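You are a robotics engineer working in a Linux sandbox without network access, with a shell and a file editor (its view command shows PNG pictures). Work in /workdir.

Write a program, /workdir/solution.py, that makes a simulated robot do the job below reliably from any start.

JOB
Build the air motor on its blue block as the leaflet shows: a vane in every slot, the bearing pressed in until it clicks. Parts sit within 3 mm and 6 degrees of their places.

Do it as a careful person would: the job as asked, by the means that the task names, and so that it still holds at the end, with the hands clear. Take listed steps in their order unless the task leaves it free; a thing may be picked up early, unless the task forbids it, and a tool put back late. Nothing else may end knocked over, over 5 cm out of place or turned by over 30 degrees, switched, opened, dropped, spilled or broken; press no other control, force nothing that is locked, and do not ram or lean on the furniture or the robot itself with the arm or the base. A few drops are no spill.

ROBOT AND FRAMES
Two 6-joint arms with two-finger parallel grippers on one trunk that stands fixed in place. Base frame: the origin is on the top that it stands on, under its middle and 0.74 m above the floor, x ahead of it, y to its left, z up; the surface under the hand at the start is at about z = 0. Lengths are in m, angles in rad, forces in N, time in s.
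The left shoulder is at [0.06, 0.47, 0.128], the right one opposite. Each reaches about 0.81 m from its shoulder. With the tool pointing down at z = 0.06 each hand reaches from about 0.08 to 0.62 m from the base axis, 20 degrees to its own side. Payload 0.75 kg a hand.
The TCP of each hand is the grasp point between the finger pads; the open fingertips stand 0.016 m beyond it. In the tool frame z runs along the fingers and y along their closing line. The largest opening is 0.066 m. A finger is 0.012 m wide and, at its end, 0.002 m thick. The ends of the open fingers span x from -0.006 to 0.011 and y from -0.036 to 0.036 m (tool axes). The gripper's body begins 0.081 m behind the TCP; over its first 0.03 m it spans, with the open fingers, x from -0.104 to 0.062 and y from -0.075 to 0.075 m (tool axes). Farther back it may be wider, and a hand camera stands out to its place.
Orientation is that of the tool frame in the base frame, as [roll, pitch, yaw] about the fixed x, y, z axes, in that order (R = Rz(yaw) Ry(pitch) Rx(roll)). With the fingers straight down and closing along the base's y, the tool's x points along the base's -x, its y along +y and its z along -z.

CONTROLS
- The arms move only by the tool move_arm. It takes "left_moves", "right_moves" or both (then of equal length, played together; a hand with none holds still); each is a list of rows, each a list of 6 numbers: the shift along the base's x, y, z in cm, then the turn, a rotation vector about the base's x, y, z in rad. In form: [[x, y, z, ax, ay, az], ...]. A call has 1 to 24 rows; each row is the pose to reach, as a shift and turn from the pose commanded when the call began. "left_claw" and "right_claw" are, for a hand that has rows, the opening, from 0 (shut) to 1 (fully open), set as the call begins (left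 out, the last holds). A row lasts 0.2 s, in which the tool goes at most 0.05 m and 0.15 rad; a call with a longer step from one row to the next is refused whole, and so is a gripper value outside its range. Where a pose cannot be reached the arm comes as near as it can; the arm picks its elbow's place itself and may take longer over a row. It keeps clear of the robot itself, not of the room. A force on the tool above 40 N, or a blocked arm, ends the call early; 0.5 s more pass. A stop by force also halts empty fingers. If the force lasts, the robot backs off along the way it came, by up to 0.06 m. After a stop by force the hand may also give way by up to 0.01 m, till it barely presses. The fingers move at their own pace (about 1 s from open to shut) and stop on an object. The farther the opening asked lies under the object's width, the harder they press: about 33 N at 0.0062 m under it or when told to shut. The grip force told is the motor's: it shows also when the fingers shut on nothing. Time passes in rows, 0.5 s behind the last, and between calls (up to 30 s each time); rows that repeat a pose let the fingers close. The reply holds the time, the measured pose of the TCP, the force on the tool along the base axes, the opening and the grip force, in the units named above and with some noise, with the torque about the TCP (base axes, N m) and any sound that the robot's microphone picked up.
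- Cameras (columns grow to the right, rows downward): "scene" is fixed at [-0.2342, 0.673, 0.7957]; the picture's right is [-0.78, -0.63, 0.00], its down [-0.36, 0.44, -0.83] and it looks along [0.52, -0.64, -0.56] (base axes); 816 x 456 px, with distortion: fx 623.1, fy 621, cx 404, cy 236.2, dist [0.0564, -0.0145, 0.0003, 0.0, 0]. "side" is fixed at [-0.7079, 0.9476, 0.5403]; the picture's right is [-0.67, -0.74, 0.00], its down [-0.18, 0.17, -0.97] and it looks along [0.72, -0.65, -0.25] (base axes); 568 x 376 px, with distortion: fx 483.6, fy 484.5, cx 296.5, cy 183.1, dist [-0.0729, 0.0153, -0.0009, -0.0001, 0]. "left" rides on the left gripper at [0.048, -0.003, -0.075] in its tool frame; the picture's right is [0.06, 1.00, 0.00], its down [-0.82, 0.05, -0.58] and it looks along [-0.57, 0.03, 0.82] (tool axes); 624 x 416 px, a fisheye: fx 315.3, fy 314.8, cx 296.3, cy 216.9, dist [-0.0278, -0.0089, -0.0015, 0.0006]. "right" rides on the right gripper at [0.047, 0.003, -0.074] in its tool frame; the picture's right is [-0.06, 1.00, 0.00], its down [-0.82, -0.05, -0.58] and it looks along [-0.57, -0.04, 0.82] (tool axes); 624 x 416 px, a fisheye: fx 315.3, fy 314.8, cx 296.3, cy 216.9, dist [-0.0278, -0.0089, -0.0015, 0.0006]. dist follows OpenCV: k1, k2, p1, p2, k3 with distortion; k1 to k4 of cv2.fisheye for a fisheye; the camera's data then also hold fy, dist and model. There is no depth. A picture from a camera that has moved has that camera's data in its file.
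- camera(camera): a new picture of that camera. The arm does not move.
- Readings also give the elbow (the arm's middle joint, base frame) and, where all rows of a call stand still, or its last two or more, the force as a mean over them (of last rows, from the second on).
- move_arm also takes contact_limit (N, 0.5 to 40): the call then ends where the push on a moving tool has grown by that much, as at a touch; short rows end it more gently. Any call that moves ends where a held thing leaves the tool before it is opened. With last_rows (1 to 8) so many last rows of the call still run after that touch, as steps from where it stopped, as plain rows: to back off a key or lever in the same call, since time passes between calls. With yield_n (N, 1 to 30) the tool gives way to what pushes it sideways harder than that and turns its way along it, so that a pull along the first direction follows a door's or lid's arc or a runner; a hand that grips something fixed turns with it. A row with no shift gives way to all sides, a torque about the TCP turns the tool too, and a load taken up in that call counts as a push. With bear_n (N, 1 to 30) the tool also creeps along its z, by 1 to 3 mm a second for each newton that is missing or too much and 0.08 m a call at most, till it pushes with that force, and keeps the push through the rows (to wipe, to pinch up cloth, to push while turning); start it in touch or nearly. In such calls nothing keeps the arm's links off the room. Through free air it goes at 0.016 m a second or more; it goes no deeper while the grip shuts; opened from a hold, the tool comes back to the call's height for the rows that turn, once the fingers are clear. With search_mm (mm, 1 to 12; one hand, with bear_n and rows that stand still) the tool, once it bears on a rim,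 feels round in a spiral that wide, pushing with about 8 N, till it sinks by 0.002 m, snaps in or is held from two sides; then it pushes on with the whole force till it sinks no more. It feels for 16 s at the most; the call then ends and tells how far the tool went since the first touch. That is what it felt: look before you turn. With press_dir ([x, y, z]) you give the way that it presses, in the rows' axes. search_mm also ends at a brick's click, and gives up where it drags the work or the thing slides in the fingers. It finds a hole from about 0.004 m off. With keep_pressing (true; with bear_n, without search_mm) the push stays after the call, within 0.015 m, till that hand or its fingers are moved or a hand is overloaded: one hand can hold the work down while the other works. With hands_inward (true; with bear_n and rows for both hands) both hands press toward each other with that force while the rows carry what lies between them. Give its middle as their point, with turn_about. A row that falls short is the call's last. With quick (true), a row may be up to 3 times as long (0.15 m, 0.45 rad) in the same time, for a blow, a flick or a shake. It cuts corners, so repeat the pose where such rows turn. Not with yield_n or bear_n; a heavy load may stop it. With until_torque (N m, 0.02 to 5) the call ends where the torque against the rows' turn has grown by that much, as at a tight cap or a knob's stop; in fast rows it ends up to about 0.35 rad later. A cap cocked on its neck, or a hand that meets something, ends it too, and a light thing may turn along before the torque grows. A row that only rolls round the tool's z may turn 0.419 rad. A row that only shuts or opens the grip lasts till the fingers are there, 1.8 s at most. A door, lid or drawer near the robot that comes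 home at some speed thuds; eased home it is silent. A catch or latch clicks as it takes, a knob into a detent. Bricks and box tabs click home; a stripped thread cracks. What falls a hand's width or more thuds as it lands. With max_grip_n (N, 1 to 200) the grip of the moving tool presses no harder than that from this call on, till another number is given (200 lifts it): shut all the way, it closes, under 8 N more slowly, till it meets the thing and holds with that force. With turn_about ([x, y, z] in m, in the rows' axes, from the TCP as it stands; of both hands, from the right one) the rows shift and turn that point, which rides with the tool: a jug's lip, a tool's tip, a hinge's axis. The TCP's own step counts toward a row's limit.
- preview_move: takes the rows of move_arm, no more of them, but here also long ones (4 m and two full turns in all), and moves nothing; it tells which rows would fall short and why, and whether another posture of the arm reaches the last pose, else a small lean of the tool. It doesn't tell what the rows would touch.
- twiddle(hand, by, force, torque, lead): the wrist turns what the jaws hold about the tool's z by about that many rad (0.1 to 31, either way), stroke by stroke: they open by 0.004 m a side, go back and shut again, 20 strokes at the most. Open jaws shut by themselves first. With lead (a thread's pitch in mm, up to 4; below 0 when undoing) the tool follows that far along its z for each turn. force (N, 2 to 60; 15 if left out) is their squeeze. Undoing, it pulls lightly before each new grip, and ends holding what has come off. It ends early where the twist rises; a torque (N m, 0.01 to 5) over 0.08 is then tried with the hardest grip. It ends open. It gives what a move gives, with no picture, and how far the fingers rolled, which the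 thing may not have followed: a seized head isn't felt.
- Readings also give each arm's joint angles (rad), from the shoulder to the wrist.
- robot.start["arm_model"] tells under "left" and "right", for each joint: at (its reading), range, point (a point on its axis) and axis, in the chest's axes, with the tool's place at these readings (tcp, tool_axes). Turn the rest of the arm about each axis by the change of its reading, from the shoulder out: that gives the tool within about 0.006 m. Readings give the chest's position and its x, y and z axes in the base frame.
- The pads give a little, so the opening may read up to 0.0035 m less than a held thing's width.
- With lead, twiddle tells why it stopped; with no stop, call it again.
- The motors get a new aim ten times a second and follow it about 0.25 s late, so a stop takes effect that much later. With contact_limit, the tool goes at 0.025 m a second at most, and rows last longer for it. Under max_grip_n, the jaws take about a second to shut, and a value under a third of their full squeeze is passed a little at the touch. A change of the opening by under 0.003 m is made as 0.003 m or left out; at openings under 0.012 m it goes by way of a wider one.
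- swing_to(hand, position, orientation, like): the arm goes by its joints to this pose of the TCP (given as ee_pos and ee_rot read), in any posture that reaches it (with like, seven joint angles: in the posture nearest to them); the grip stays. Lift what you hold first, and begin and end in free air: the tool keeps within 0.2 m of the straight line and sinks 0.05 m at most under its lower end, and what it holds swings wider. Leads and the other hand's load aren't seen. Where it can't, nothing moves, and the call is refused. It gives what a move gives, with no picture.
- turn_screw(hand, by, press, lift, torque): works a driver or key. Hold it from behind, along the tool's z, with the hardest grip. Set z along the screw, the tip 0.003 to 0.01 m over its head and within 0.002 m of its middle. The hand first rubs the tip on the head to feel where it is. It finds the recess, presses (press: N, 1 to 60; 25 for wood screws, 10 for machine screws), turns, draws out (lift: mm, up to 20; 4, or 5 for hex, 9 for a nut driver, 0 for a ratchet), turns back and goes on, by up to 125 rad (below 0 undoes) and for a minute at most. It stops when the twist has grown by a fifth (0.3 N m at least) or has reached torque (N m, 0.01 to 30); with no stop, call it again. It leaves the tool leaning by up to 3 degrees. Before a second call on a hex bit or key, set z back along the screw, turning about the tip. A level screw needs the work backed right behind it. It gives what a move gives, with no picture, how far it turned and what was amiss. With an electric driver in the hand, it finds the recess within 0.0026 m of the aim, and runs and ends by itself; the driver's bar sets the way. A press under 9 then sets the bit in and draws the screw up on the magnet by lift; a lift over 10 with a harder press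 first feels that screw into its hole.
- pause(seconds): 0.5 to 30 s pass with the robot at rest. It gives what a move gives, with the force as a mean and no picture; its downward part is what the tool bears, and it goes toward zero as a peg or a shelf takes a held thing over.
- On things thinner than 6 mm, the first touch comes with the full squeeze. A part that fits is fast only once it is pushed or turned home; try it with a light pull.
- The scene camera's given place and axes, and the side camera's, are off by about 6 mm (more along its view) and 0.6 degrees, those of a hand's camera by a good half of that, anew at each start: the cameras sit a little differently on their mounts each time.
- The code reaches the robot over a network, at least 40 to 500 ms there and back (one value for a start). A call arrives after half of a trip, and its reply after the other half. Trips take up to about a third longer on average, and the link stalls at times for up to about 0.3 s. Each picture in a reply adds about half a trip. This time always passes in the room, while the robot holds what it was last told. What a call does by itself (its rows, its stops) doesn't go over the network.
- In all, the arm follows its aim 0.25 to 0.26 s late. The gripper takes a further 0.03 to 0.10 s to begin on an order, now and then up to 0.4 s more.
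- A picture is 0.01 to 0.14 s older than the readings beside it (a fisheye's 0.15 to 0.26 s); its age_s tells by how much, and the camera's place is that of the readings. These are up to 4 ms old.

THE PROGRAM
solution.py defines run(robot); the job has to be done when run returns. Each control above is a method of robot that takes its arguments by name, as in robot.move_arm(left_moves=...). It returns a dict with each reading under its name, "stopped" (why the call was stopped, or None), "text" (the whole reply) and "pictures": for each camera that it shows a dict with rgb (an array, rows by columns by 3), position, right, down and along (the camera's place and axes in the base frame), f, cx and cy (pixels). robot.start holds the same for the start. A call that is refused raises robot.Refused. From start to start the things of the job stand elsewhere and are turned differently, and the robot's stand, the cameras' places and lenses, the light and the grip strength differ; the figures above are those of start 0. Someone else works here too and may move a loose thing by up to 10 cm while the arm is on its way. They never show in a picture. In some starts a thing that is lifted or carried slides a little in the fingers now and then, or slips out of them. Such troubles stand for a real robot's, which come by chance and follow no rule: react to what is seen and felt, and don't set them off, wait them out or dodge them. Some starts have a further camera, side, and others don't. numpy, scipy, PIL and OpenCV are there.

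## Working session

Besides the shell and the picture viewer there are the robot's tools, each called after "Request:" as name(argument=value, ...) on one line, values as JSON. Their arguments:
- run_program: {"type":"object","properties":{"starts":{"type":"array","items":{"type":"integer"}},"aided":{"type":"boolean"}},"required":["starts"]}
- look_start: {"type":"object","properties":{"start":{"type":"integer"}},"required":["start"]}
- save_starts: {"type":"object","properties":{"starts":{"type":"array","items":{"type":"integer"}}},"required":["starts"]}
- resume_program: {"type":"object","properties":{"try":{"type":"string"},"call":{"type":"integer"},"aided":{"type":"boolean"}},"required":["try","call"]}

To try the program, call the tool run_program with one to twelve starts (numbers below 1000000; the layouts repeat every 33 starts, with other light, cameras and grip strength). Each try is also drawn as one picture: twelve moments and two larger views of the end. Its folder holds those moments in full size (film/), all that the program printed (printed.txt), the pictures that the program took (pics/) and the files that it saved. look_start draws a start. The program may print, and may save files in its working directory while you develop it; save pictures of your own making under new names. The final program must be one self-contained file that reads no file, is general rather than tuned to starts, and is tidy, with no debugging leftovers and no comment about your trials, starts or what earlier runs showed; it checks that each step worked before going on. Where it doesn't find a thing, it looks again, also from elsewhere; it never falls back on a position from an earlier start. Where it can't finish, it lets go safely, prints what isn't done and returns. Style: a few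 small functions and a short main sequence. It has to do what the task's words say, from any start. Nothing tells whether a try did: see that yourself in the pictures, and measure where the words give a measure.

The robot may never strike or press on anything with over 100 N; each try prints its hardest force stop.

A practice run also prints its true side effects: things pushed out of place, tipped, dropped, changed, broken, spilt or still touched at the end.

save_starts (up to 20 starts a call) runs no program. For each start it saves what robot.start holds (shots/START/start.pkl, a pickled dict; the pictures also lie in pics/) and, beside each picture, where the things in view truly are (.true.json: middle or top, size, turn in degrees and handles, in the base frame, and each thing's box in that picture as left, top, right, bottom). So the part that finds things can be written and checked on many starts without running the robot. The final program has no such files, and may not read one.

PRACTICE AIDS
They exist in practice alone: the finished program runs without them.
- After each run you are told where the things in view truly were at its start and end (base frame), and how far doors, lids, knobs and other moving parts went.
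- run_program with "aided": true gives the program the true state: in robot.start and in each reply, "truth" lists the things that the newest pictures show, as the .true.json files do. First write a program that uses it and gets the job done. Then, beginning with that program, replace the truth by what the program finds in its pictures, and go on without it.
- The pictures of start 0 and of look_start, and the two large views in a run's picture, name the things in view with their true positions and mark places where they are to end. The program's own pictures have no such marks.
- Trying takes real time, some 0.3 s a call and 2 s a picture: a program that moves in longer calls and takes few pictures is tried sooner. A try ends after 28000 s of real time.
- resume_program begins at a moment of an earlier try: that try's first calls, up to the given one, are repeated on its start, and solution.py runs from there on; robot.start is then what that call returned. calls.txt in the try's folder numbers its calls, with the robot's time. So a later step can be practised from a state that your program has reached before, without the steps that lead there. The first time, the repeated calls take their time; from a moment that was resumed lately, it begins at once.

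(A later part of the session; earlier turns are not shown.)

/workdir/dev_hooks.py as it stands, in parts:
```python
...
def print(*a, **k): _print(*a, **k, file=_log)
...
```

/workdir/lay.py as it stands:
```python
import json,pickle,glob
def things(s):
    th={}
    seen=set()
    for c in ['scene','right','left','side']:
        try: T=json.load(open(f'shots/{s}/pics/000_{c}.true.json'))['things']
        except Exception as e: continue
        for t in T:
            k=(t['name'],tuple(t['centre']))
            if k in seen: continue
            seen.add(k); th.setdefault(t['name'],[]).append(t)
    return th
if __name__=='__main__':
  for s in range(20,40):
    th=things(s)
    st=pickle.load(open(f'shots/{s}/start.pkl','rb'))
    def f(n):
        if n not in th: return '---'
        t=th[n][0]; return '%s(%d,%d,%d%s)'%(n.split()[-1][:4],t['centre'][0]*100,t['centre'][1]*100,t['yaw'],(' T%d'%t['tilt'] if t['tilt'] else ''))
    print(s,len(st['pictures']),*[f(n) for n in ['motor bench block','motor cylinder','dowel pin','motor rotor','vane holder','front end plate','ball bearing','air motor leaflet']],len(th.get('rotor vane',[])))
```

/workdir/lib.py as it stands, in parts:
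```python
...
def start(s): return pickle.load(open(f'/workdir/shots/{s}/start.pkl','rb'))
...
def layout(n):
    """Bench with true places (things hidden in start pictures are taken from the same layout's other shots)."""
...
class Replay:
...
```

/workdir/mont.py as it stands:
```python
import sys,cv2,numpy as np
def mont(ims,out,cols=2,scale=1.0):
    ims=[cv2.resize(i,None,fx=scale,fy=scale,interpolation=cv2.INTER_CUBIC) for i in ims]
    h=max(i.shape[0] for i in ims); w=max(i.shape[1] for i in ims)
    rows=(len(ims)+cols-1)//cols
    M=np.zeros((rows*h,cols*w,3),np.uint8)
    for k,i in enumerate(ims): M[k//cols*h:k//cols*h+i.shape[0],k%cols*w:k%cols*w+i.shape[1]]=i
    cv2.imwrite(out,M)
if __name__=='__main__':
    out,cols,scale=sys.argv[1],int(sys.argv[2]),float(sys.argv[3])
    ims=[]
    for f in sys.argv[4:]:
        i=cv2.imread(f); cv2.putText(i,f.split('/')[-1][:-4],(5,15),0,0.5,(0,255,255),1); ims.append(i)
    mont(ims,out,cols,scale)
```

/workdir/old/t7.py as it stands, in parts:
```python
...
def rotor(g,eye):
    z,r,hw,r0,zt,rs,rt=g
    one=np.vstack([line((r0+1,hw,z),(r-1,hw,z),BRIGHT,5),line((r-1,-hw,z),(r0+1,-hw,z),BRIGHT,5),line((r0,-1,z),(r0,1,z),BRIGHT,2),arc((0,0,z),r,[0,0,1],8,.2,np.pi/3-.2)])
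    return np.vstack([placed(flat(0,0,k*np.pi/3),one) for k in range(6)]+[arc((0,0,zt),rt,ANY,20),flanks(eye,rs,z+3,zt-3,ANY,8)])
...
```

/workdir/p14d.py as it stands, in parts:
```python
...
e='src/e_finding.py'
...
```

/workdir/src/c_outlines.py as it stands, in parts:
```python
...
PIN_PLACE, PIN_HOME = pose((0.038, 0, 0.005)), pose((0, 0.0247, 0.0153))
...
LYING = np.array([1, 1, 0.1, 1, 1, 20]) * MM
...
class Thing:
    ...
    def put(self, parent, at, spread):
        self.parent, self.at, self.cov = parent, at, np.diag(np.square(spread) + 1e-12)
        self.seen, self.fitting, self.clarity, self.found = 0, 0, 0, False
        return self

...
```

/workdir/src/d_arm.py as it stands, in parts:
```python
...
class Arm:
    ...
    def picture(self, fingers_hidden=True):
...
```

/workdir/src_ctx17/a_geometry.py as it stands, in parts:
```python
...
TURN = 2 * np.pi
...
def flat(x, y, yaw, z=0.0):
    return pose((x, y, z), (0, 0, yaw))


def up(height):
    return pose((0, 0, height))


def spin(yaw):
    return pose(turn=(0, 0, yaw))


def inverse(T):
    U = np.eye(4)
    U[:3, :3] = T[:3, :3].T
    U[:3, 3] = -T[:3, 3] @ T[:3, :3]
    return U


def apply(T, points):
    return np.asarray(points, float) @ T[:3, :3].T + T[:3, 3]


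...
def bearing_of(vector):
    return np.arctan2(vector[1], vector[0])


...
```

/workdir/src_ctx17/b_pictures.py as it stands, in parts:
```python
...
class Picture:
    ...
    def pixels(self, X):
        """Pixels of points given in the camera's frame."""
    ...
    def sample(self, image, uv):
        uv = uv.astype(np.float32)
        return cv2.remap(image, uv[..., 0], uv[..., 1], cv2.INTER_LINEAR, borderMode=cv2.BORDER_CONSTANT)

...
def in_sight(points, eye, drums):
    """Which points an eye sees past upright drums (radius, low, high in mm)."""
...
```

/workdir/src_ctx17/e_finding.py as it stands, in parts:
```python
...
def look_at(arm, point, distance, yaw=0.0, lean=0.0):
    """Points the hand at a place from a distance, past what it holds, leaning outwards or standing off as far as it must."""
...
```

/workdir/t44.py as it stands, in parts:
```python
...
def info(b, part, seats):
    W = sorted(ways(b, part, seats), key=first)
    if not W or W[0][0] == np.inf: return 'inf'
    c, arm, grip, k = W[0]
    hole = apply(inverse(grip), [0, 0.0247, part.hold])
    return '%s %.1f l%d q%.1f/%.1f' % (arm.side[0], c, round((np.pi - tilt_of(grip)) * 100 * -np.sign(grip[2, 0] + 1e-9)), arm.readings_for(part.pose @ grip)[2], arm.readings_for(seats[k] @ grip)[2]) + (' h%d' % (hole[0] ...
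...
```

```bash
cd /workdir; cat dev_hooks.py; cat sm2.sh lg.sh; cat lib.py
```

```text
# ---- dev hooks
import pickle, os, base64, zlib
np.set_printoptions(precision=2, suppress=True, linewidth=200)
_adjust = adjust
DEV = dict(n=0, calls=0); LASTSCORE = []
def adjust(picture, things, frames, cov, reaches):
    x, P, counts = _adjust(picture, things, frames, cov, reaches)
    if DEV.get('quiet'): return x, P, counts
    im = cv2.resize(picture.rgb[..., ::-1].astype(np.uint8), None, fx=2, fy=2, interpolation=cv2.INTER_CUBIC)
    o = np.vstack(list(map(placed, frames(x), visible_outlines(things, frames(x)))))
    found, normal, seen, ok = picture.edges(o, 2.5)
    uv = picture.pixels(o[:, :3]); good = (ok > 0) & (np.abs(np.sum((uv - found) * normal, 1)) < .9)
    for u, s, g in zip(uv, seen, good):
        if s: cv2.circle(im, tuple(int(v) for v in np.round((u + .5) * 2 - .5)), 1, (0, 255, 0) if g else (0, 0, 255), -1)
    DEV['n'] += 1
    cv2.putText(im, '%d c%d' % (DEV['n'], DEV['calls']), (330, 20), 0, .6, (0, 255, 255), 1)
    cv2.imwrite('ov%03d.jpg' % DEV['n'], im, [cv2.IMWRITE_JPEG_QUALITY, 85])
    print('[%d c%d]' % (DEV['n'], DEV['calls']), end='')
    return x, P, counts
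class Counting:
    def __init__(s, robot): note_truth(robot.start.get('truth', [])); s.r = robot; s.start = robot.start; s.Refused = robot.Refused
    def __getattr__(s, name):
        f = getattr(s.r, name)
        def call(*a, **k):
            DEV['calls'] += 1
            if DEV['calls'] > 1200 or DEV.get('troubles', 0) > 5: raise RuntimeError('enough')
            import time; t0 = time.time(); out = f(*a, **k); DEV[name] = DEV.get(name, 0) + time.time() - t0
            if out.get('stopped'): print('STOPPED', out['stopped'])
            if name == 'move_arm':
                side = 'left' if 'left_moves' in k else 'right'
                open('moves.txt', 'a').write(repr((DEV['calls'], side, len(k[side + '_moves']), out['time_s'], list(out[side + '_joint angles']), list(out[side + '_ft_force']), list(out[side + '_moment']), bool(out.get('stopped')))) + '\n')
            if 'truth' in out: note_truth(out['truth'])
            for l in out.get('text', '').split('\n'):
                if any(w in l.lower() for w in ('click', 'thud', 'sound', 'crack', 'heard')): print('SOUND', l[:200])
            return out
        return call
    def __reduce__(s): return (int, ())
def truth(robot, name):
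    return [t for t in robot.start['truth'] if t['name'] == name]
def true_flat(t, z=0): return flat(t['centre'][0], t['centre'][1], np.radians(t['yaw']), z)
class _P(pickle.Pickler):
    def persistent_id(s, o):
        if isinstance(o, Counting): return 'robot'
        if callable(o) and globals().get(getattr(o, '__name__', '')) is o: return 'g:' + o.__name__
class _U(pickle.Unpickler):
    def persistent_load(s, k): return s.robot if k == 'robot' else globals()[k[2:]]
def checkpoint(tag, state):
    _P(open('state_%s.pkl' % tag, 'wb')).dump((state, DEV['calls'])); print('CHECKPOINT', tag, 'call', DEV['calls'])
def restore(robot, run, tag):
    import glob
    u = _U(open(sorted(glob.glob('/workdir/runs/%s*/state_%s.pkl' % (run, tag)))[-1], 'rb')); u.robot = robot
    state, DEV['calls'] = u.load(); return state
_log = open('log.txt', 'w', buffering=1)
_print = print
def print(*a, **k): _print(*a, **k, file=_log)
def aided_bench(robot):
    b = Bench(robot)
    for t, name in ((b.block, 'motor bench block'), (b.cylinder, 'motor cylinder'), (b.rotor, 'motor rotor'), (b.plate, 'front end plate'), (b.bearing, 'ball bearing'), (b.holder, 'vane holder'), (b.leaflet, 'air motor leaflet'), (b.stand, 'dowel pin')):
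        t.put(None, true_flat(truth(robot, name)[0]), LYING * [5, 5, 1, 1, 1, 2])
    b.stand.at = b.stand.at @ pose((-.038, 0, 0))
    return b
def said(arm): return [l for l in arm.reply['text'].split('\n') if not l.startswith(('left', 'chest', 'right', 'time'))]
def tell(*names):
    return [(x['name'].split()[-1], [round(v * 1e3) for v in x['centre']], x['yaw'], x['tilt']) for x in DEV.get('truth', []) if any(x['name'].endswith(n) for n in names) and x['centre'][2] > 0.035]

_track, _best_guess = track, best_guess
def best_guess(arm, picture, things, guesses, least, reaches):
    DEV['quiet'] = True
    try: r = _best_guess(arm, picture, things, guesses, least, reaches)
    finally: DEV['quiet'] = False
    if r:
        keep = snapshot(*things)
        for t in things: t.cov = np.eye(6) * 1e-12
        arm.fit(picture, things, (2.5,)); recall(keep)
    return r
_look_around = look_around
def look_around(arm, picture, things):
    print(' wide', [(t.name, t.seen, t.fitting) for t in things], end=''); at = things[0].at
    DEV['quiet'] = True
    try: r = _look_around(arm, picture, things)
    finally: DEV['quiet'] = False
    keep = snapshot(*things)
    arm.fit(picture, things, (2.5,)); recall(keep)
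    print(' ->', (things[0].at - at)[:3, 3] * 1e3, [(t.seen, t.fitting) for t in things])
    return r
_find_lean = find_lean
def find_lean(arm, picture, things):
    DEV['quiet'] = True
    try: r = _find_lean(arm, picture, things)
    finally: DEV['quiet'] = False
    print(' wide lean', r, apply(arm.bench.pin.at, [0, 0, .068]) * 1e3, [(t.seen, t.fitting) for t in things])
    return r
def track(arm, things):
    _P(open('tr_%03d.pkl' % (DEV['calls'] + 1), 'wb')).dump((dict(arm=arm, things=things), DEV['calls']))
    return _track(arm, things)

NAMES = dict(block='motor bench block', cylinder='motor cylinder', rotor='motor rotor', bearing='ball bearing', leaflet='air motor leaflet', pin='dowel pin', vane='rotor vane')
NAMES.update({'lying rotor': 'motor rotor', 'lying cylinder': 'motor cylinder', 'leaning plate': 'front end plate', 'front plate': 'front end plate', 'vane holder': 'vane holder', 'pin stand': 'rotor holder'})
LAST = {}
def note_truth(T):
    DEV['truth'] = T
    for t in T:
        old = LAST.get(t['name'])
        if old and t['name'] != 'rotor vane' and max(old['centre'][2], t['centre'][2]) < .044 and abs(old['centre'][2] - t['centre'][2]) < .003 and np.linalg.norm(np.subtract(old['centre'], t['centre'])) > .008:
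            print('MOVED', t['name'], old['centre'], old['yaw'], '->', t['centre'], t['yaw'], t['tilt'])
        LAST[t['name']] = t
def near_truth(thing, at):
    t = LAST.get(NAMES.get(thing.name))
    return round(1e3 * float(np.linalg.norm(at[:2, 3] - t['centre'][:2]))) if t else None
def off_truth(thing):
    t = LAST.get(NAMES.get(thing.name))
    return t and 'true-off %s %.0f' % (np.round(1e3 * (thing.pose[:2, 3] - t['centre'][:2])), np.degrees(wrap(yaw_of(thing.pose) - np.radians(t['yaw']))))
def held_truth(part):
    c = apply(part.pose, [0, 0, part.height / 2]); T = [t for t in DEV.get('truth', []) if t['name'] == NAMES.get(part.name)]
    t = T and min(T, key=lambda t: np.linalg.norm(c - t['centre']))
    return t and 'true %s tilt %d' % (np.round(1e3 * (t['centre'] - c)), t['tilt'])
def in_motor():
    B = LAST.get('motor bench block')
    if not B: return [[]]
    rel = lambda t: apply(inverse(true_flat(B)), t['centre']) * 1e3
    inside = [t for t in DEV.get('truth', []) if t is not B and np.linalg.norm(rel(t)[:2]) < 35]
    return ['%s %s %d/%d' % (t['name'].split()[-1][:3], np.round(rel(t)).astype(int), np.degrees(wrap(np.radians(t['yaw'] - B['yaw']))), t['tilt']) for t in inside if t['name'] != 'rotor vane'] + [
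        sorted((round(rel(t)[2]), round(float(np.hypot(*rel(t)[:2])), 1), t['tilt']) for t in inside if t['name'] == 'rotor vane')]
def small(views):
    import copy
    out = [(p, copy.copy(q)) for p, q in views]
    for _, q in out: q.rgb, q.mask = q.rgb.astype(np.uint8), q.mask.astype(np.uint8)
    return out
def film(bench):
    DEV['troubles'] = DEV.get('troubles', 0) + 1
    cv2.imwrite('trouble%d.jpg' % DEV['calls'], np.asarray(bench.robot.camera(camera='scene')['pictures']['scene']['rgb'])[..., ::-1])
    print('  truth', [(t['name'].split()[-1], np.round(np.array(t['centre']) * 1e3).astype(int).tolist(), t['tilt']) for t in DEV.get('truth', [])])
def refresh(b):
    class R: start = pickle.load(open('/workdir/shots/0/start.pkl', 'rb'))
    fresh = Bench(R)
    for t, f in zip(b.things, fresh.things):
        for k, v in vars(f).items():
            if k not in ('parent', 'at', 'cov') and (k != 'fallen' or not isinstance(t.fallen, list)) and (k != 'mark' or t is not b.block): setattr(t, k, v)
    for a in b.arms: a.mishaps = getattr(a, "mishaps", [])
    return b
_attempt, _Bench, _run = attempt, Bench, run
def attempt(bench, step):
    DEV['step'] = DEV.get('step', -1) + 1
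    if DEV['step'] < FROM[1] or DEV['step'] > UNTIL: return
    checkpoint('s%d' % DEV['step'], dict(bench=bench)); print('STEP', step.__name__)
    return _attempt(bench, step)
def run(robot):
    import time, traceback
    robot, t0 = Counting(robot), time.time()
    if FROM[0]:
        b = refresh(restore(robot, FROM[0], 's%d' % FROM[1])['bench'])
        globals()['Bench'] = lambda robot: globals().update(Bench=_Bench) or b
    try: _run(robot)
    except RuntimeError: print("ENOUGH")
    except Exception: print(traceback.format_exc())
    print('END', DEV['calls'], round(time.time() - t0), 'cam', round(DEV.get('camera', 0)), 'move', round(DEV.get('move_arm', 0)), 'cpu', round(time.process_time()), in_motor())
#!/bin/bash
cd /workdir; ./sm.sh $1 | sed -E 's/\[[0-9]+ c[0-9]+\] ?//g; s/\(52,([0-9.]+),0\)/\1/g; s/MOVED ([a-z ]+) \[[^;]*;/MV \1;/g; s/ove;bea;par;//; s/(cyl|rot|pla|bea) \[-?[01] -?[01] (53|61|81|85)\] -?[0-9]+\/0,//g; s/AGAIN/A/g' | cut -c1-${2:-600}
#!/bin/bash
# lg.sh RUN[_startN] [grep -v pattern] [width]: short log
f=$(ls -d /workdir/runs/$1* | tail -1)/log.txt
[ -d /workdir/runs/$1 ] && f=/workdir/runs/$1/log.txt
sed -E 's/np.float64\(([^)]*)\)/\1/g; s/(\[[0-9]+ c[0-9]+\])+(\[[0-9]+ c[0-9]+\])/\2/; s/ +/ /g; s/\[ /[/g; s/, /,/g; s/\. / /g; s/\.\]/]/g; s/ \]/]/g' $f | grep -Ev "${2:-^ down|^ width}" | cut -c1-${3:-190}
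import glob,pickle,json
LASTSCORE=[]; exec(''.join(l for f in sorted(glob.glob('/workdir/src/*.py')) for l in open(f) if not l.rstrip().endswith('#D') or 'LASTSCORE' in l))
from mont import mont
from lay import things as true_things
np.set_printoptions(precision=2,suppress=True,linewidth=180)
def start(s): return pickle.load(open(f'/workdir/shots/{s}/start.pkl','rb'))
def draw(pic,uvs,scale=2,crop=None):
    im=cv2.resize(pic.rgb[...,::-1].astype(np.uint8),None,fx=scale,fy=scale,interpolation=cv2.INTER_CUBIC)
    for k,uv in enumerate(uvs):
        for u in uv:
            if np.all(np.abs(u)<5000): cv2.circle(im,tuple(int(x) for x in np.round((u+.5)*scale-.5)),1,[(0,255,0),(0,0,255),(0,255,255),(255,0,255)][k%4],-1)
    if crop is not None: im=im[int(crop[1]*scale):int(crop[3]*scale),int(crop[0]*scale):int(crop[2]*scale)]
    return im
def tflat(t,z=0): return flat(t['centre'][0],t['centre'][1],np.radians(t['yaw']),z)
class _U(pickle.Unpickler):
    def persistent_load(s,k): return None if k=='robot' else globals()[k[2:]]
def load(run,tag):
    st=_U(open(sorted(glob.glob(f'/workdir/runs/{run}*/state_{tag}.pkl'))[-1],'rb')).load()[0]
    for p in [v[1] for v in st.get('views',[])]+st.get('pics',[])+([st['scene']] if 'scene' in st else []): p.rgb=p.rgb.astype(np.float32); p.mask=p.mask.astype(np.float32)
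    return st
class Fake:
    def __init__(s,n): s.start=start(n)
def layout(n):
    """Bench with true places (things hidden in start pictures are taken from the same layout's other shots)."""
    b=Bench(Fake(n)); th=true_things(n)
    extra=json.load(open('/workdir/extra.json')) if glob.glob('/workdir/extra.json') else {}
    for t,name in ((b.block,'motor bench block'),(b.cylinder,'motor cylinder'),(b.rotor,'motor rotor'),(b.plate,'front end plate'),(b.bearing,'ball bearing'),(b.holder,'vane holder'),(b.leaflet,'air motor leaflet'),(b.stand,'dowel pin')):
        if name in th: t.put(None,tflat(th[name][0]),LYING); t.truth=th[name][0]
    if b.stand.at is not None:
        b.stand.at=b.stand.at@pose((-.038,0,0)); b.pin.put(b.stand,pose((.038,0,.005)),LYING)
    if b.holder.at is not None:
        for k,v in enumerate(b.vanes): v.put(b.holder,flat(0.036*(k-2.5),0,np.pi/2,0.006),LYING)
    for t, v in ((b.pin, (4, 68, 27, 24)), (b.cylinder, (58, 45, 30, 66)), (b.rotor, (12, 83, 70, 34)), (b.plate, (57.5, 12, 6.5, 66)), (b.bearing, (28, 8, 6, 46)), *[(v, (3, 44, 40, 20)) for v in b.vanes]):
        t.width, t.height, t.hold, t.opening = np.array(v) * MM
    return b
def shot(run, call):
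    """camera data of a call of a run"""
    import os
    run=sorted(glob.glob('/workdir/runs/'+run+'*'))[-1]
    calls=[int(l.split()[0]) for l in open(run+'/calls.txt') if l.split()[-1]=='camera']
    files=[f for f in sorted(glob.glob(run+'/pics/*.png'), key=lambda f: int(os.path.basename(f).split('_')[0])) if not os.path.basename(f).startswith('000')]
    f=files[calls[-len(files):].index(call)]
    d=json.load(open(f[:-4]+'.json')); d['rgb']=cv2.imread(f)[...,::-1]; return d
class Replay:
    def __init__(s,d): s.d=d
    def camera(s,camera): return dict(pictures={camera:s.d})
def goto(arm, d):
    """puts the arm's readings where a recorded picture was taken, and has its camera give that picture"""
    T = Picture(d).eye @ inverse(arm.mount)
    arm.reply = dict(arm.reply); arm.reply[arm.side + '_ee_pos'] = T[:3, 3]
    arm.reply[arm.side + '_ee_rot'] = Rotation.from_matrix(T[:3, :3]).as_euler('xyz'); arm.slack = np.zeros(6); arm.robot = Replay(d)
def side_of(run, call):
    run = sorted(glob.glob('/workdir/runs/' + run + '*'))[-1]
    return [m[1] for m in map(eval, open(run + '/moves.txt')) if m[0] < call][-1]
def fresh(b):
    class R: start = start(0)
    for t, f in zip(b.things, Bench(R).things):
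        for k, v in vars(f).items():
            if k not in ('parent', 'at', 'cov', 'fallen', 'mark', 'found', 'seen', 'fitting', 'clarity'): setattr(t, k, v)
    return b
def tr(run, call):
    st = _U(open(f'/workdir/runs/{run}/tr_{call:03d}.pkl', 'rb')).load()[0]
    fresh(st['arm'].bench); st['arm'].robot = Replay(shot(run, call)); return st['arm'], st['things']
```

```bash
cd /workdir; cat t101.py ovs.py; ls runs | tail -30; ls runs/087_start283 | head; ls runs/087_start283/pics | wc -l; nproc; df -h /workdir | tail -1
```

```text
from lib import *
from lib import _U
import sys,os,time
from multiprocessing import Pool
def one(d):
    run=os.path.basename(d); out=[]
    L=open(d+'/log.txt').read(); a=re.search(r'CHECKPOINT s4 call (\d+)',L); b=re.search(r'CHECKPOINT s5 call (\d+)',L)
    if not a: return out
    pl=re.findall(r"placed pin .*'pin \[([^\]]*)\] \S+/(\d+)",L); groups=[]
    for f in sorted(glob.glob(d+'/tr_*.pkl')):
        c=int(f[-7:-4])
        if c<int(a[1]) or b and c>int(b[1]): continue
        st=_U(open(f,'rb')).load()[0]
        if [t.name for t in st['things']]!=['block','pin','cylinder'] or not st['things'][-1].held: continue
        arm,things=tr(run,c); block,pin,cyl=things
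        try: picture=track(arm,[block,cyl])
        except Trouble: continue
        item=(c,pin,(picture,inverse(picture.eye)@block.pose))
        if groups and c-groups[-1][-1][0]<=3: groups[-1].append(item)
        else: groups.append([item])
    for g in groups[:6]:
        pin=g[0][1]; z0=pin.at[2,3]; t=time.time()
        ok=find_lean(pin,[i[2] for i in g],PIN_HOME[2,3]+np.arange(-1,15,2.5)*MM)
        out.append((run,g[0][0],len(g),ok,apply(pin.at,[0,0,.068])*1e3,pin.share,z0*1e3+34,pl[-1],time.time()-t))
    return out
if __name__=='__main__':
    R=Pool(2).map(one,sorted(sum([glob.glob('runs/'+a+'*') for a in sys.argv[1:]],[]))); E=[]
    for o in R:
        if o:
            tz=int(o[0][7][0].split()[-1]); E.append((o[0][2],o[0][6]-tz,o[0][4][2]-34-tz,o[0][5]))
            if len(o)>1 or max(map(abs,E[-1][1:3]))>1.3: print(o[0][0][-3:],'true',o[0][7],'was %.1f'%o[0][6],' | '.join('v%d %s %.2f'%(x[2],np.round(x[4]-[0,0,34],1),x[5]) for x in o))
    E=np.array(E); m=E[:,0]==2; print(len(E),'old',np.percentile(E[m,1],[0,10,50,90,100]),'new',np.percentile(E[m,2],[0,10,50,90,100]),'share',E[:,3].min(),'t',o[0][8])
"""ovs.py cols scale x0,y0,x1,y1 run:n ... -> v/a.png"""
import sys,cv2,glob,os
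from mont import mont
if os.path.exists('v/a.png'): os.remove('v/a.png')
x0,y0,x1,y1=map(int,sys.argv[3].split(',')); ims=[]
for a in sys.argv[4:]:
    if ':' in a: r,a=a.split(':'); run=sorted(glob.glob('runs/'+r.replace('_','_start')))[-1]
    im=cv2.imread(f'{run}/ov{int(a):03d}.jpg')[y0:y1,x0:x1].copy(); cv2.putText(im,r+':'+a,(5,im.shape[0]-8),0,.7,(0,255,255),2); ims.append(im)
mont(ims,'v/a.png',int(sys.argv[1]),float(sys.argv[2]))
083_start269
083_start270
083_start271
083_start272
083_start273
083_start274
084_start275
084_start276
084_start277
084_start278
084_start279
084_start280
084_start281
084_start282
084_start285
084_start286
085_start249
086_start249
087_start283
087_start284
087_start287
087_start288
087_start289
087_start290
087_start291
087_start292
087_start293
087_start294
087_start295
087_start296
calls.txt
film
film.png
log.txt
moves.txt
ov001.jpg
ov002.jpg
ov003.jpg
ov004.jpg
ov005.jpg
374
2
/dev/vda        252G   22G   60G  28% /
```

```bash
cd /workdir; python ovs.py 3 0.5 0,0,1248,832 087_283:178 179 180 087_291:173 174 175; ./lg.sh 087_start283 | tail -22; ./lg.sh 087_start291 | tail -22
```

```text
[173 c437] guesses vane [0.58,0.03,-0.06,-0.11,0.15,0.16,-0.03,0.08]
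 settle vane [-0.2 -0.6 -0.4 5.1 -2.8] [(12,12),(0,0),(44,30),(74,54),(20,19)]
[174 c439] guesses vane [0.58,0.02,-0.05,-0.11,0.16,0.16,-0.03,0.07]
 settle vane [-0.3 -0.4 0.4 0.3 1.2] [(10,10),(0,0),(43,28),(72,55),(20,20)]
[175 c441] lower vane 41.0 [0.5 -0.4 2.4 6.5 1.3] 0.5 [(16,16),(7,5),(49,33),(80,62),(15,15)] true [1 -2 -1] tilt 4
[176 c443] lower vane 34.0 [1.3 0.2 3.8 6.8 4.4] 0.0 [(18,18),(11,10),(59,37),(90,62),(9,9)] true [0 -1 -1] tilt 4
[177 c445] lower vane 29.0 [0.7 -0.2 0.9 3.8 -6] 0.8 [(24,24),(13,11),(85,50),(86,66),(2,2)] true [0 -1 -1] tilt 2
 sunk [-0.15 -0.19 29.86 3.82 -6.04] 0.0 152 0 [7.1,9.7,6.7]
 before [(82,12.5,2)]
[178 c450] ends [-5.5 17.3 -5.5 -5.5 -5.5 -5.5] 20.0 [(52,13.9,0),(52,14.0,0),(52,15.3,0),(52,16.6,0)]
[179 c453] ends [-5.5 16.9 12.1 12.9 -5.5 -5.5] 30.0 [(52,13.9,0),(52,14.0,0),(52,15.3,0),(52,16.6,0)]
[180 c456] ends [-5.5 16.9 14.1 12.9 -5.5 -5.5] 31.0 [(52,13.9,0),(52,14.0,0),(52,15.3,0),(52,16.6,0)]
TROUBLE set_vane a vane has missed its slot
 truth [('block',[420,122,17],0),('cylinder',[419,121,53],0),('pin',[420,97,48],1),('rotor',[419,121,61],0),('vane',[411,136,52],0),('vane',[406,122,52],0),('vane',[412,109,52],0),('vane',[4
TROUBLE set_vane a vane has missed its slot
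 truth [('block',[420,122,17],0),('cylinder',[419,121,53],0),('pin',[420,97,48],1),('rotor',[419,121,61],0),('vane',[411,136,52],0),('vane',[406,122,52],0),('vane',[412,109,52],0),('vane',[4
TROUBLE set_vane a vane has missed its slot
 truth [('block',[420,122,17],0),('cylinder',[419,121,53],0),('pin',[420,97,48],1),('rotor',[419,121,61],0),('vane',[411,136,52],0),('vane',[406,122,52],0),('vane',[412,109,52],0),('vane',[4
TROUBLE set_vane a vane has missed its slot
 truth [('block',[420,122,17],0),('cylinder',[419,121,53],0),('pin',[420,97,48],1),('rotor',[419,121,61],0),('vane',[411,136,52],0),('vane',[406,122,52],0),('vane',[412,109,52],0),('vane',[4
Stopped,as a vane has missed its slot Not done: set vane,set vane,set vane,check vanes,set plate,set bearing,press bearing
END 480 1389 cam 299 move 998 cpu 81 ['cyl [1 1 53] 0/0','pin [0 25 48] -150/1','rot [1 1 61] -59/0',[(52,13.9,0),(52,14.0,0),(52,15.3,0),(52,16.6,0)]]
 settle vane [-0.4 1.4 -0.5 2.9 0.9] [(37,37),(13,8),(71,53),(86,59),(23,23)]
[169 c411] guesses vane [0.68,0.32,-0.06,-0.11,0.27,0.26,0.15,0.21]
 settle vane [0.1 0.2 0.5 2.2 -3.8] [(37,37),(13,9),(70,50),(83,59),(24,24)]
[170 c413] lower vane 41.0 [1.2 0.2 -1.1 4.6 7.1] -0.2 [(37,37),(13,9),(75,55),(92,66),(15,15)] true [-2 -7 -1] tilt 4
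[171 c415] lower vane 34.0 [0.9 0.2 -0.2 6.2 5.7] -0.7 [(36,36),(13,9),(82,57),(93,70),(9,9)] true [-2 -7 -1] tilt 4
[172 c417] lower vane 29.0 [0.9 0.2 2.9 5 1.5] -2.9 [(37,37),(13,9),(85,56),(93,71),(8,8)] true [-1 -6 -2] tilt 4
 sunk [0.22 -0.04 27.66 4.76 -0.29] 0.0 92 0 [10.1,16.8,2.8]
 soft 0.0027 3.3
 before [(79,13.0,0)]
[173 c424] ends [-5.5 -5.5 -5.5 -5.5 13.7 -5.5] 28.0 [(52,13.0,0),(52,14.8,0),(52,14.8,0)]
[174 c426] ends [-5.5 -5.5 -5.5 14.1 13.3 -5.5] 31.0 [(52,13.0,0),(52,14.8,0),(52,14.8,0)]
[175 c429] ends [-5.5 -5.5 -5.5 14.5 13.3 -5.5] 29.0 [(52,13.0,0),(52,14.8,0),(52,14.8,0)]
TROUBLE set_vane a vane has missed its slot
 truth [('block',[337,61,17],0),('cylinder',[337,61,53],0),('pin',[358,48,48],0),('rotor',[337,60,61],0),('vane',[330,48,52],0),('vane',[344,48,52],0),('vane',[344,72,52],0),('vane',[188,-31
TROUBLE set_vane a vane has missed its slot
 truth [('block',[337,61,17],0),('cylinder',[337,61,53],0),('pin',[358,48,48],0),('rotor',[337,60,61],0),('vane',[330,48,52],0),('vane',[344,48,52],0),('vane',[344,72,52],0),('vane',[188,-31
TROUBLE set_vane a vane has missed its slot
 truth [('block',[337,61,17],0),('cylinder',[337,61,53],0),('pin',[358,48,48],0),('rotor',[337,60,61],0),('vane',[330,48,52],0),('vane',[344,48,52],0),('vane',[344,72,52],0),('vane',[188,-31
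TROUBLE set_vane a vane has missed its slot
 truth [('block',[337,61,17],0),('cylinder',[337,61,53],0),('pin',[358,48,48],0),('rotor',[337,60,61],0),('vane',[330,48,52],0),('vane',[344,48,52],0),('vane',[344,72,52],0),('vane',[188,-31
Stopped,as a vane has missed its slot Not done: set vane,set vane,set vane,set vane,check vanes,set plate,set bearing,press bearing
END 451 1466 cam 371 move 1011 cpu 75 ['cyl [0 0 53] 0/0','pin [-1 25 48] -62/0','rot [1 1 61] 2/0',[(52,13.0,0),(52,14.8,0),(52,14.8,0)]]
```

View /workdir/v/a.png

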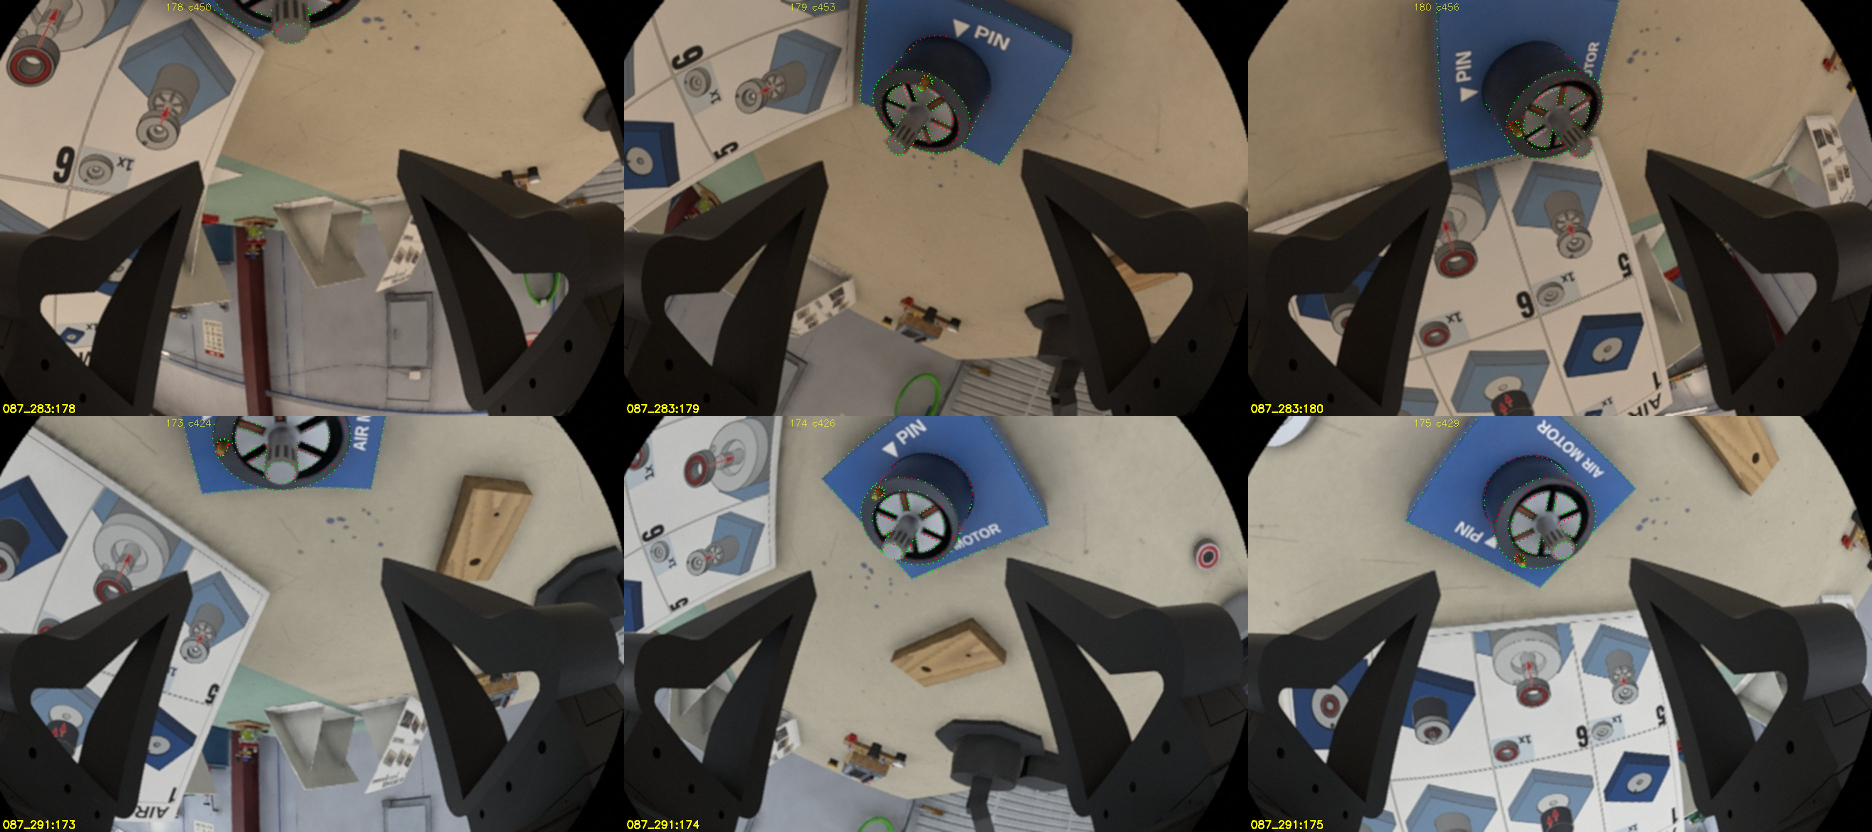

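```bash
cd /workdir; cat > t102.py <<'E'
from lib import *
import sys
def views(n, opts):
    b=layout(n); out=[]
    if not b.block.known: return []
    b.cylinder.put(b.block,up(.031),LYING); b.rotor.put(b.block,up(.0203),LYING); b.pin.put(b.block,PIN_HOME,LYING)
    for arm in b.arms:
        face=apply(b.rotor.pose,[0,0,.056]); aside=apply(spin(bearing_of(face-arm.shoulder)),[0,1,0]); cov=[]; info=[]
        got=[]; arm.travel=got.append
        for shift,yaw,lean in opts:
            if look_at(arm,face+shift*aside,0.09,yaw,lean):
                T=got[-1]; d=dict(start(n)['pictures'][arm.side]); 
                arm.reply=dict(arm.reply); arm.reply[arm.side+'_ee_pos']=T[:3,3]; arm.reply[arm.side+'_ee_rot']=Rotation.from_matrix(T[:3,:3]).as_euler('xyz'); arm.robot=Replay(d)
                p=arm.picture(); frame=inverse(p.eye)@b.rotor.pose
                pts=np.array([apply(flat(0,0,a,.0545),np.outer(np.arange(.014,.0201,.002),[1,0,0])) for a in np.arange(0,TURN,.05)])
                s=in_sight(pts.reshape(-1,3),inverse(frame)[:3,3],(6.8,0,83)).reshape(len(pts),-1)*p.sample(p.mask,p.pixels(apply(frame,pts)))
                cov.append(s.min(1)>.5); e=inverse(frame)[:3,3]; info.append((round(np.degrees(np.arctan2(np.hypot(*e[:2]),e[2]))),round(np.linalg.norm(e)*100),round(cov[-1].mean(),2)))
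        out.append((n,arm.side[0],round(np.linalg.norm((face-arm.shoulder)[:2]),2),round(np.any(cov,0).mean(),2),info))
    return out
for opts in ([(0,.9,0),(0,-.9,0)],[(-.04,1.2,0),(.04,-1.2,0)],[(-.05,1.4,0),(.05,-1.4,0)],[(-.03,1.4,0),(.03,-1.4,0)]):
    R=sum([views(n,opts) for n in range(33)],[])
    print(opts,len(R),'full',sum(r[3]==1 for r in R), 'min single', min(i[2] for r in R for i in r[4]))
    for r in [r for r in R if r[3]<1][:8]: print('  ',re.sub(r'np.float64\(([^)]*)\)',r'\1',str(r)))
    print('   eg',re.sub(r'np.float64\(([^)]*)\)',r'\1',str(sorted(R,key=lambda r:r[2])[::16])))
E
python t102.py
```

```text
[(0, 0.9, 0), (0, -0.9, 0)] 66 full 40 min single 0.81
   (0, 'l', 0.67, 0.93, [(35, 21, 0.83), (35, 21, 0.83)])
   (2, 'l', 0.72, 0.91, [(43, 21, 0.83), (44, 21, 0.83)])
   (4, 'l', 0.63, 0.94, [(30, 22, 0.83), (31, 22, 0.83)])
   (6, 'l', 0.58, 0.97, [(22, 22, 0.83), (23, 22, 0.83)])
   (7, 'l', 0.72, 0.91, [(43, 21, 0.83), (44, 21, 0.83)])
   (8, 'l', 0.61, 0.95, [(26, 22, 0.83), (27, 22, 0.83)])
   (9, 'l', 0.66, 0.94, [(35, 21, 0.83), (36, 21, 0.83)])
   (10, 'l', 0.6, 0.95, [(26, 22, 0.83), (27, 22, 0.83)])
   eg [(12, 'r', 0.28, 1.0, [(12, 23, 0.82), (12, 23, 0.82)]), (26, 'l', 0.45, 1.0, [(12, 23, 0.82), (12, 23, 0.82)]), (26, 'r', 0.5, 1.0, [(12, 23, 0.83), (12, 23, 0.82)]), (10, 'l', 0.6, 0.95, [(26, 22, 0.83), (27, 22, 0.83)]), (32, 'l', 0.76, 0.91, [(48, 20, 0.83), (49, 20, 0.83)])]
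[(-0.04, 1.2, 0), (0.04, -1.2, 0)] 66 full 64 min single 0.82
   (20, 'l', 0.78, 0.99, [(52, 21, 0.84), (53, 21, 0.84)])
   (32, 'l', 0.76, 0.99, [(48, 22, 0.83), (49, 22, 0.83)])
   eg [(12, 'r', 0.28, 1.0, [(21, 24, 0.83), (21, 24, 0.83)]), (26, 'l', 0.45, 1.0, [(21, 24, 0.83), (21, 24, 0.83)]), (26, 'r', 0.5, 1.0, [(21, 24, 0.83), (21, 24, 0.83)]), (10, 'l', 0.6, 1.0, [(29, 23, 0.83), (30, 23, 0.83)]), (32, 'l', 0.76, 0.99, [(48, 22, 0.83), (49, 22, 0.83)])]
[(-0.05, 1.4, 0), (0.05, -1.4, 0)] 66 full 66 min single 0.83
   eg [(12, 'r', 0.28, 1.0, [(24, 24, 0.83), (24, 24, 0.83)]), (26, 'l', 0.45, 1.0, [(24, 24, 0.83), (23, 24, 0.83)]), (26, 'r', 0.5, 1.0, [(24, 24, 0.83), (24, 24, 0.83)]), (10, 'l', 0.6, 1.0, [(30, 24, 0.83), (30, 24, 0.83)]), (32, 'l', 0.76, 1.0, [(46, 22, 0.84), (47, 22, 0.84)])]
[(-0.03, 1.4, 0), (0.03, -1.4, 0)] 66 full 63 min single 0.82
   (2, 'l', 0.72, 0.99, [(41, 22, 0.83), (42, 22, 0.83)])
   (20, 'l', 0.78, 0.98, [(49, 21, 0.83), (50, 21, 0.83)])
   (32, 'l', 0.76, 0.99, [(45, 22, 0.83), (46, 22, 0.84)])
   eg [(12, 'r', 0.28, 1.0, [(19, 23, 0.83), (19, 23, 0.83)]), (26, 'l', 0.45, 1.0, [(19, 23, 0.82), (19, 23, 0.82)]), (26, 'r', 0.5, 1.0, [(19, 23, 0.83), (20, 23, 0.82)]), (10, 'l', 0.6, 1.0, [(26, 23, 0.83), (27, 23, 0.83)]), (32, 'l', 0.76, 0.99, [(45, 22, 0.83), (46, 22, 0.84)])]
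```

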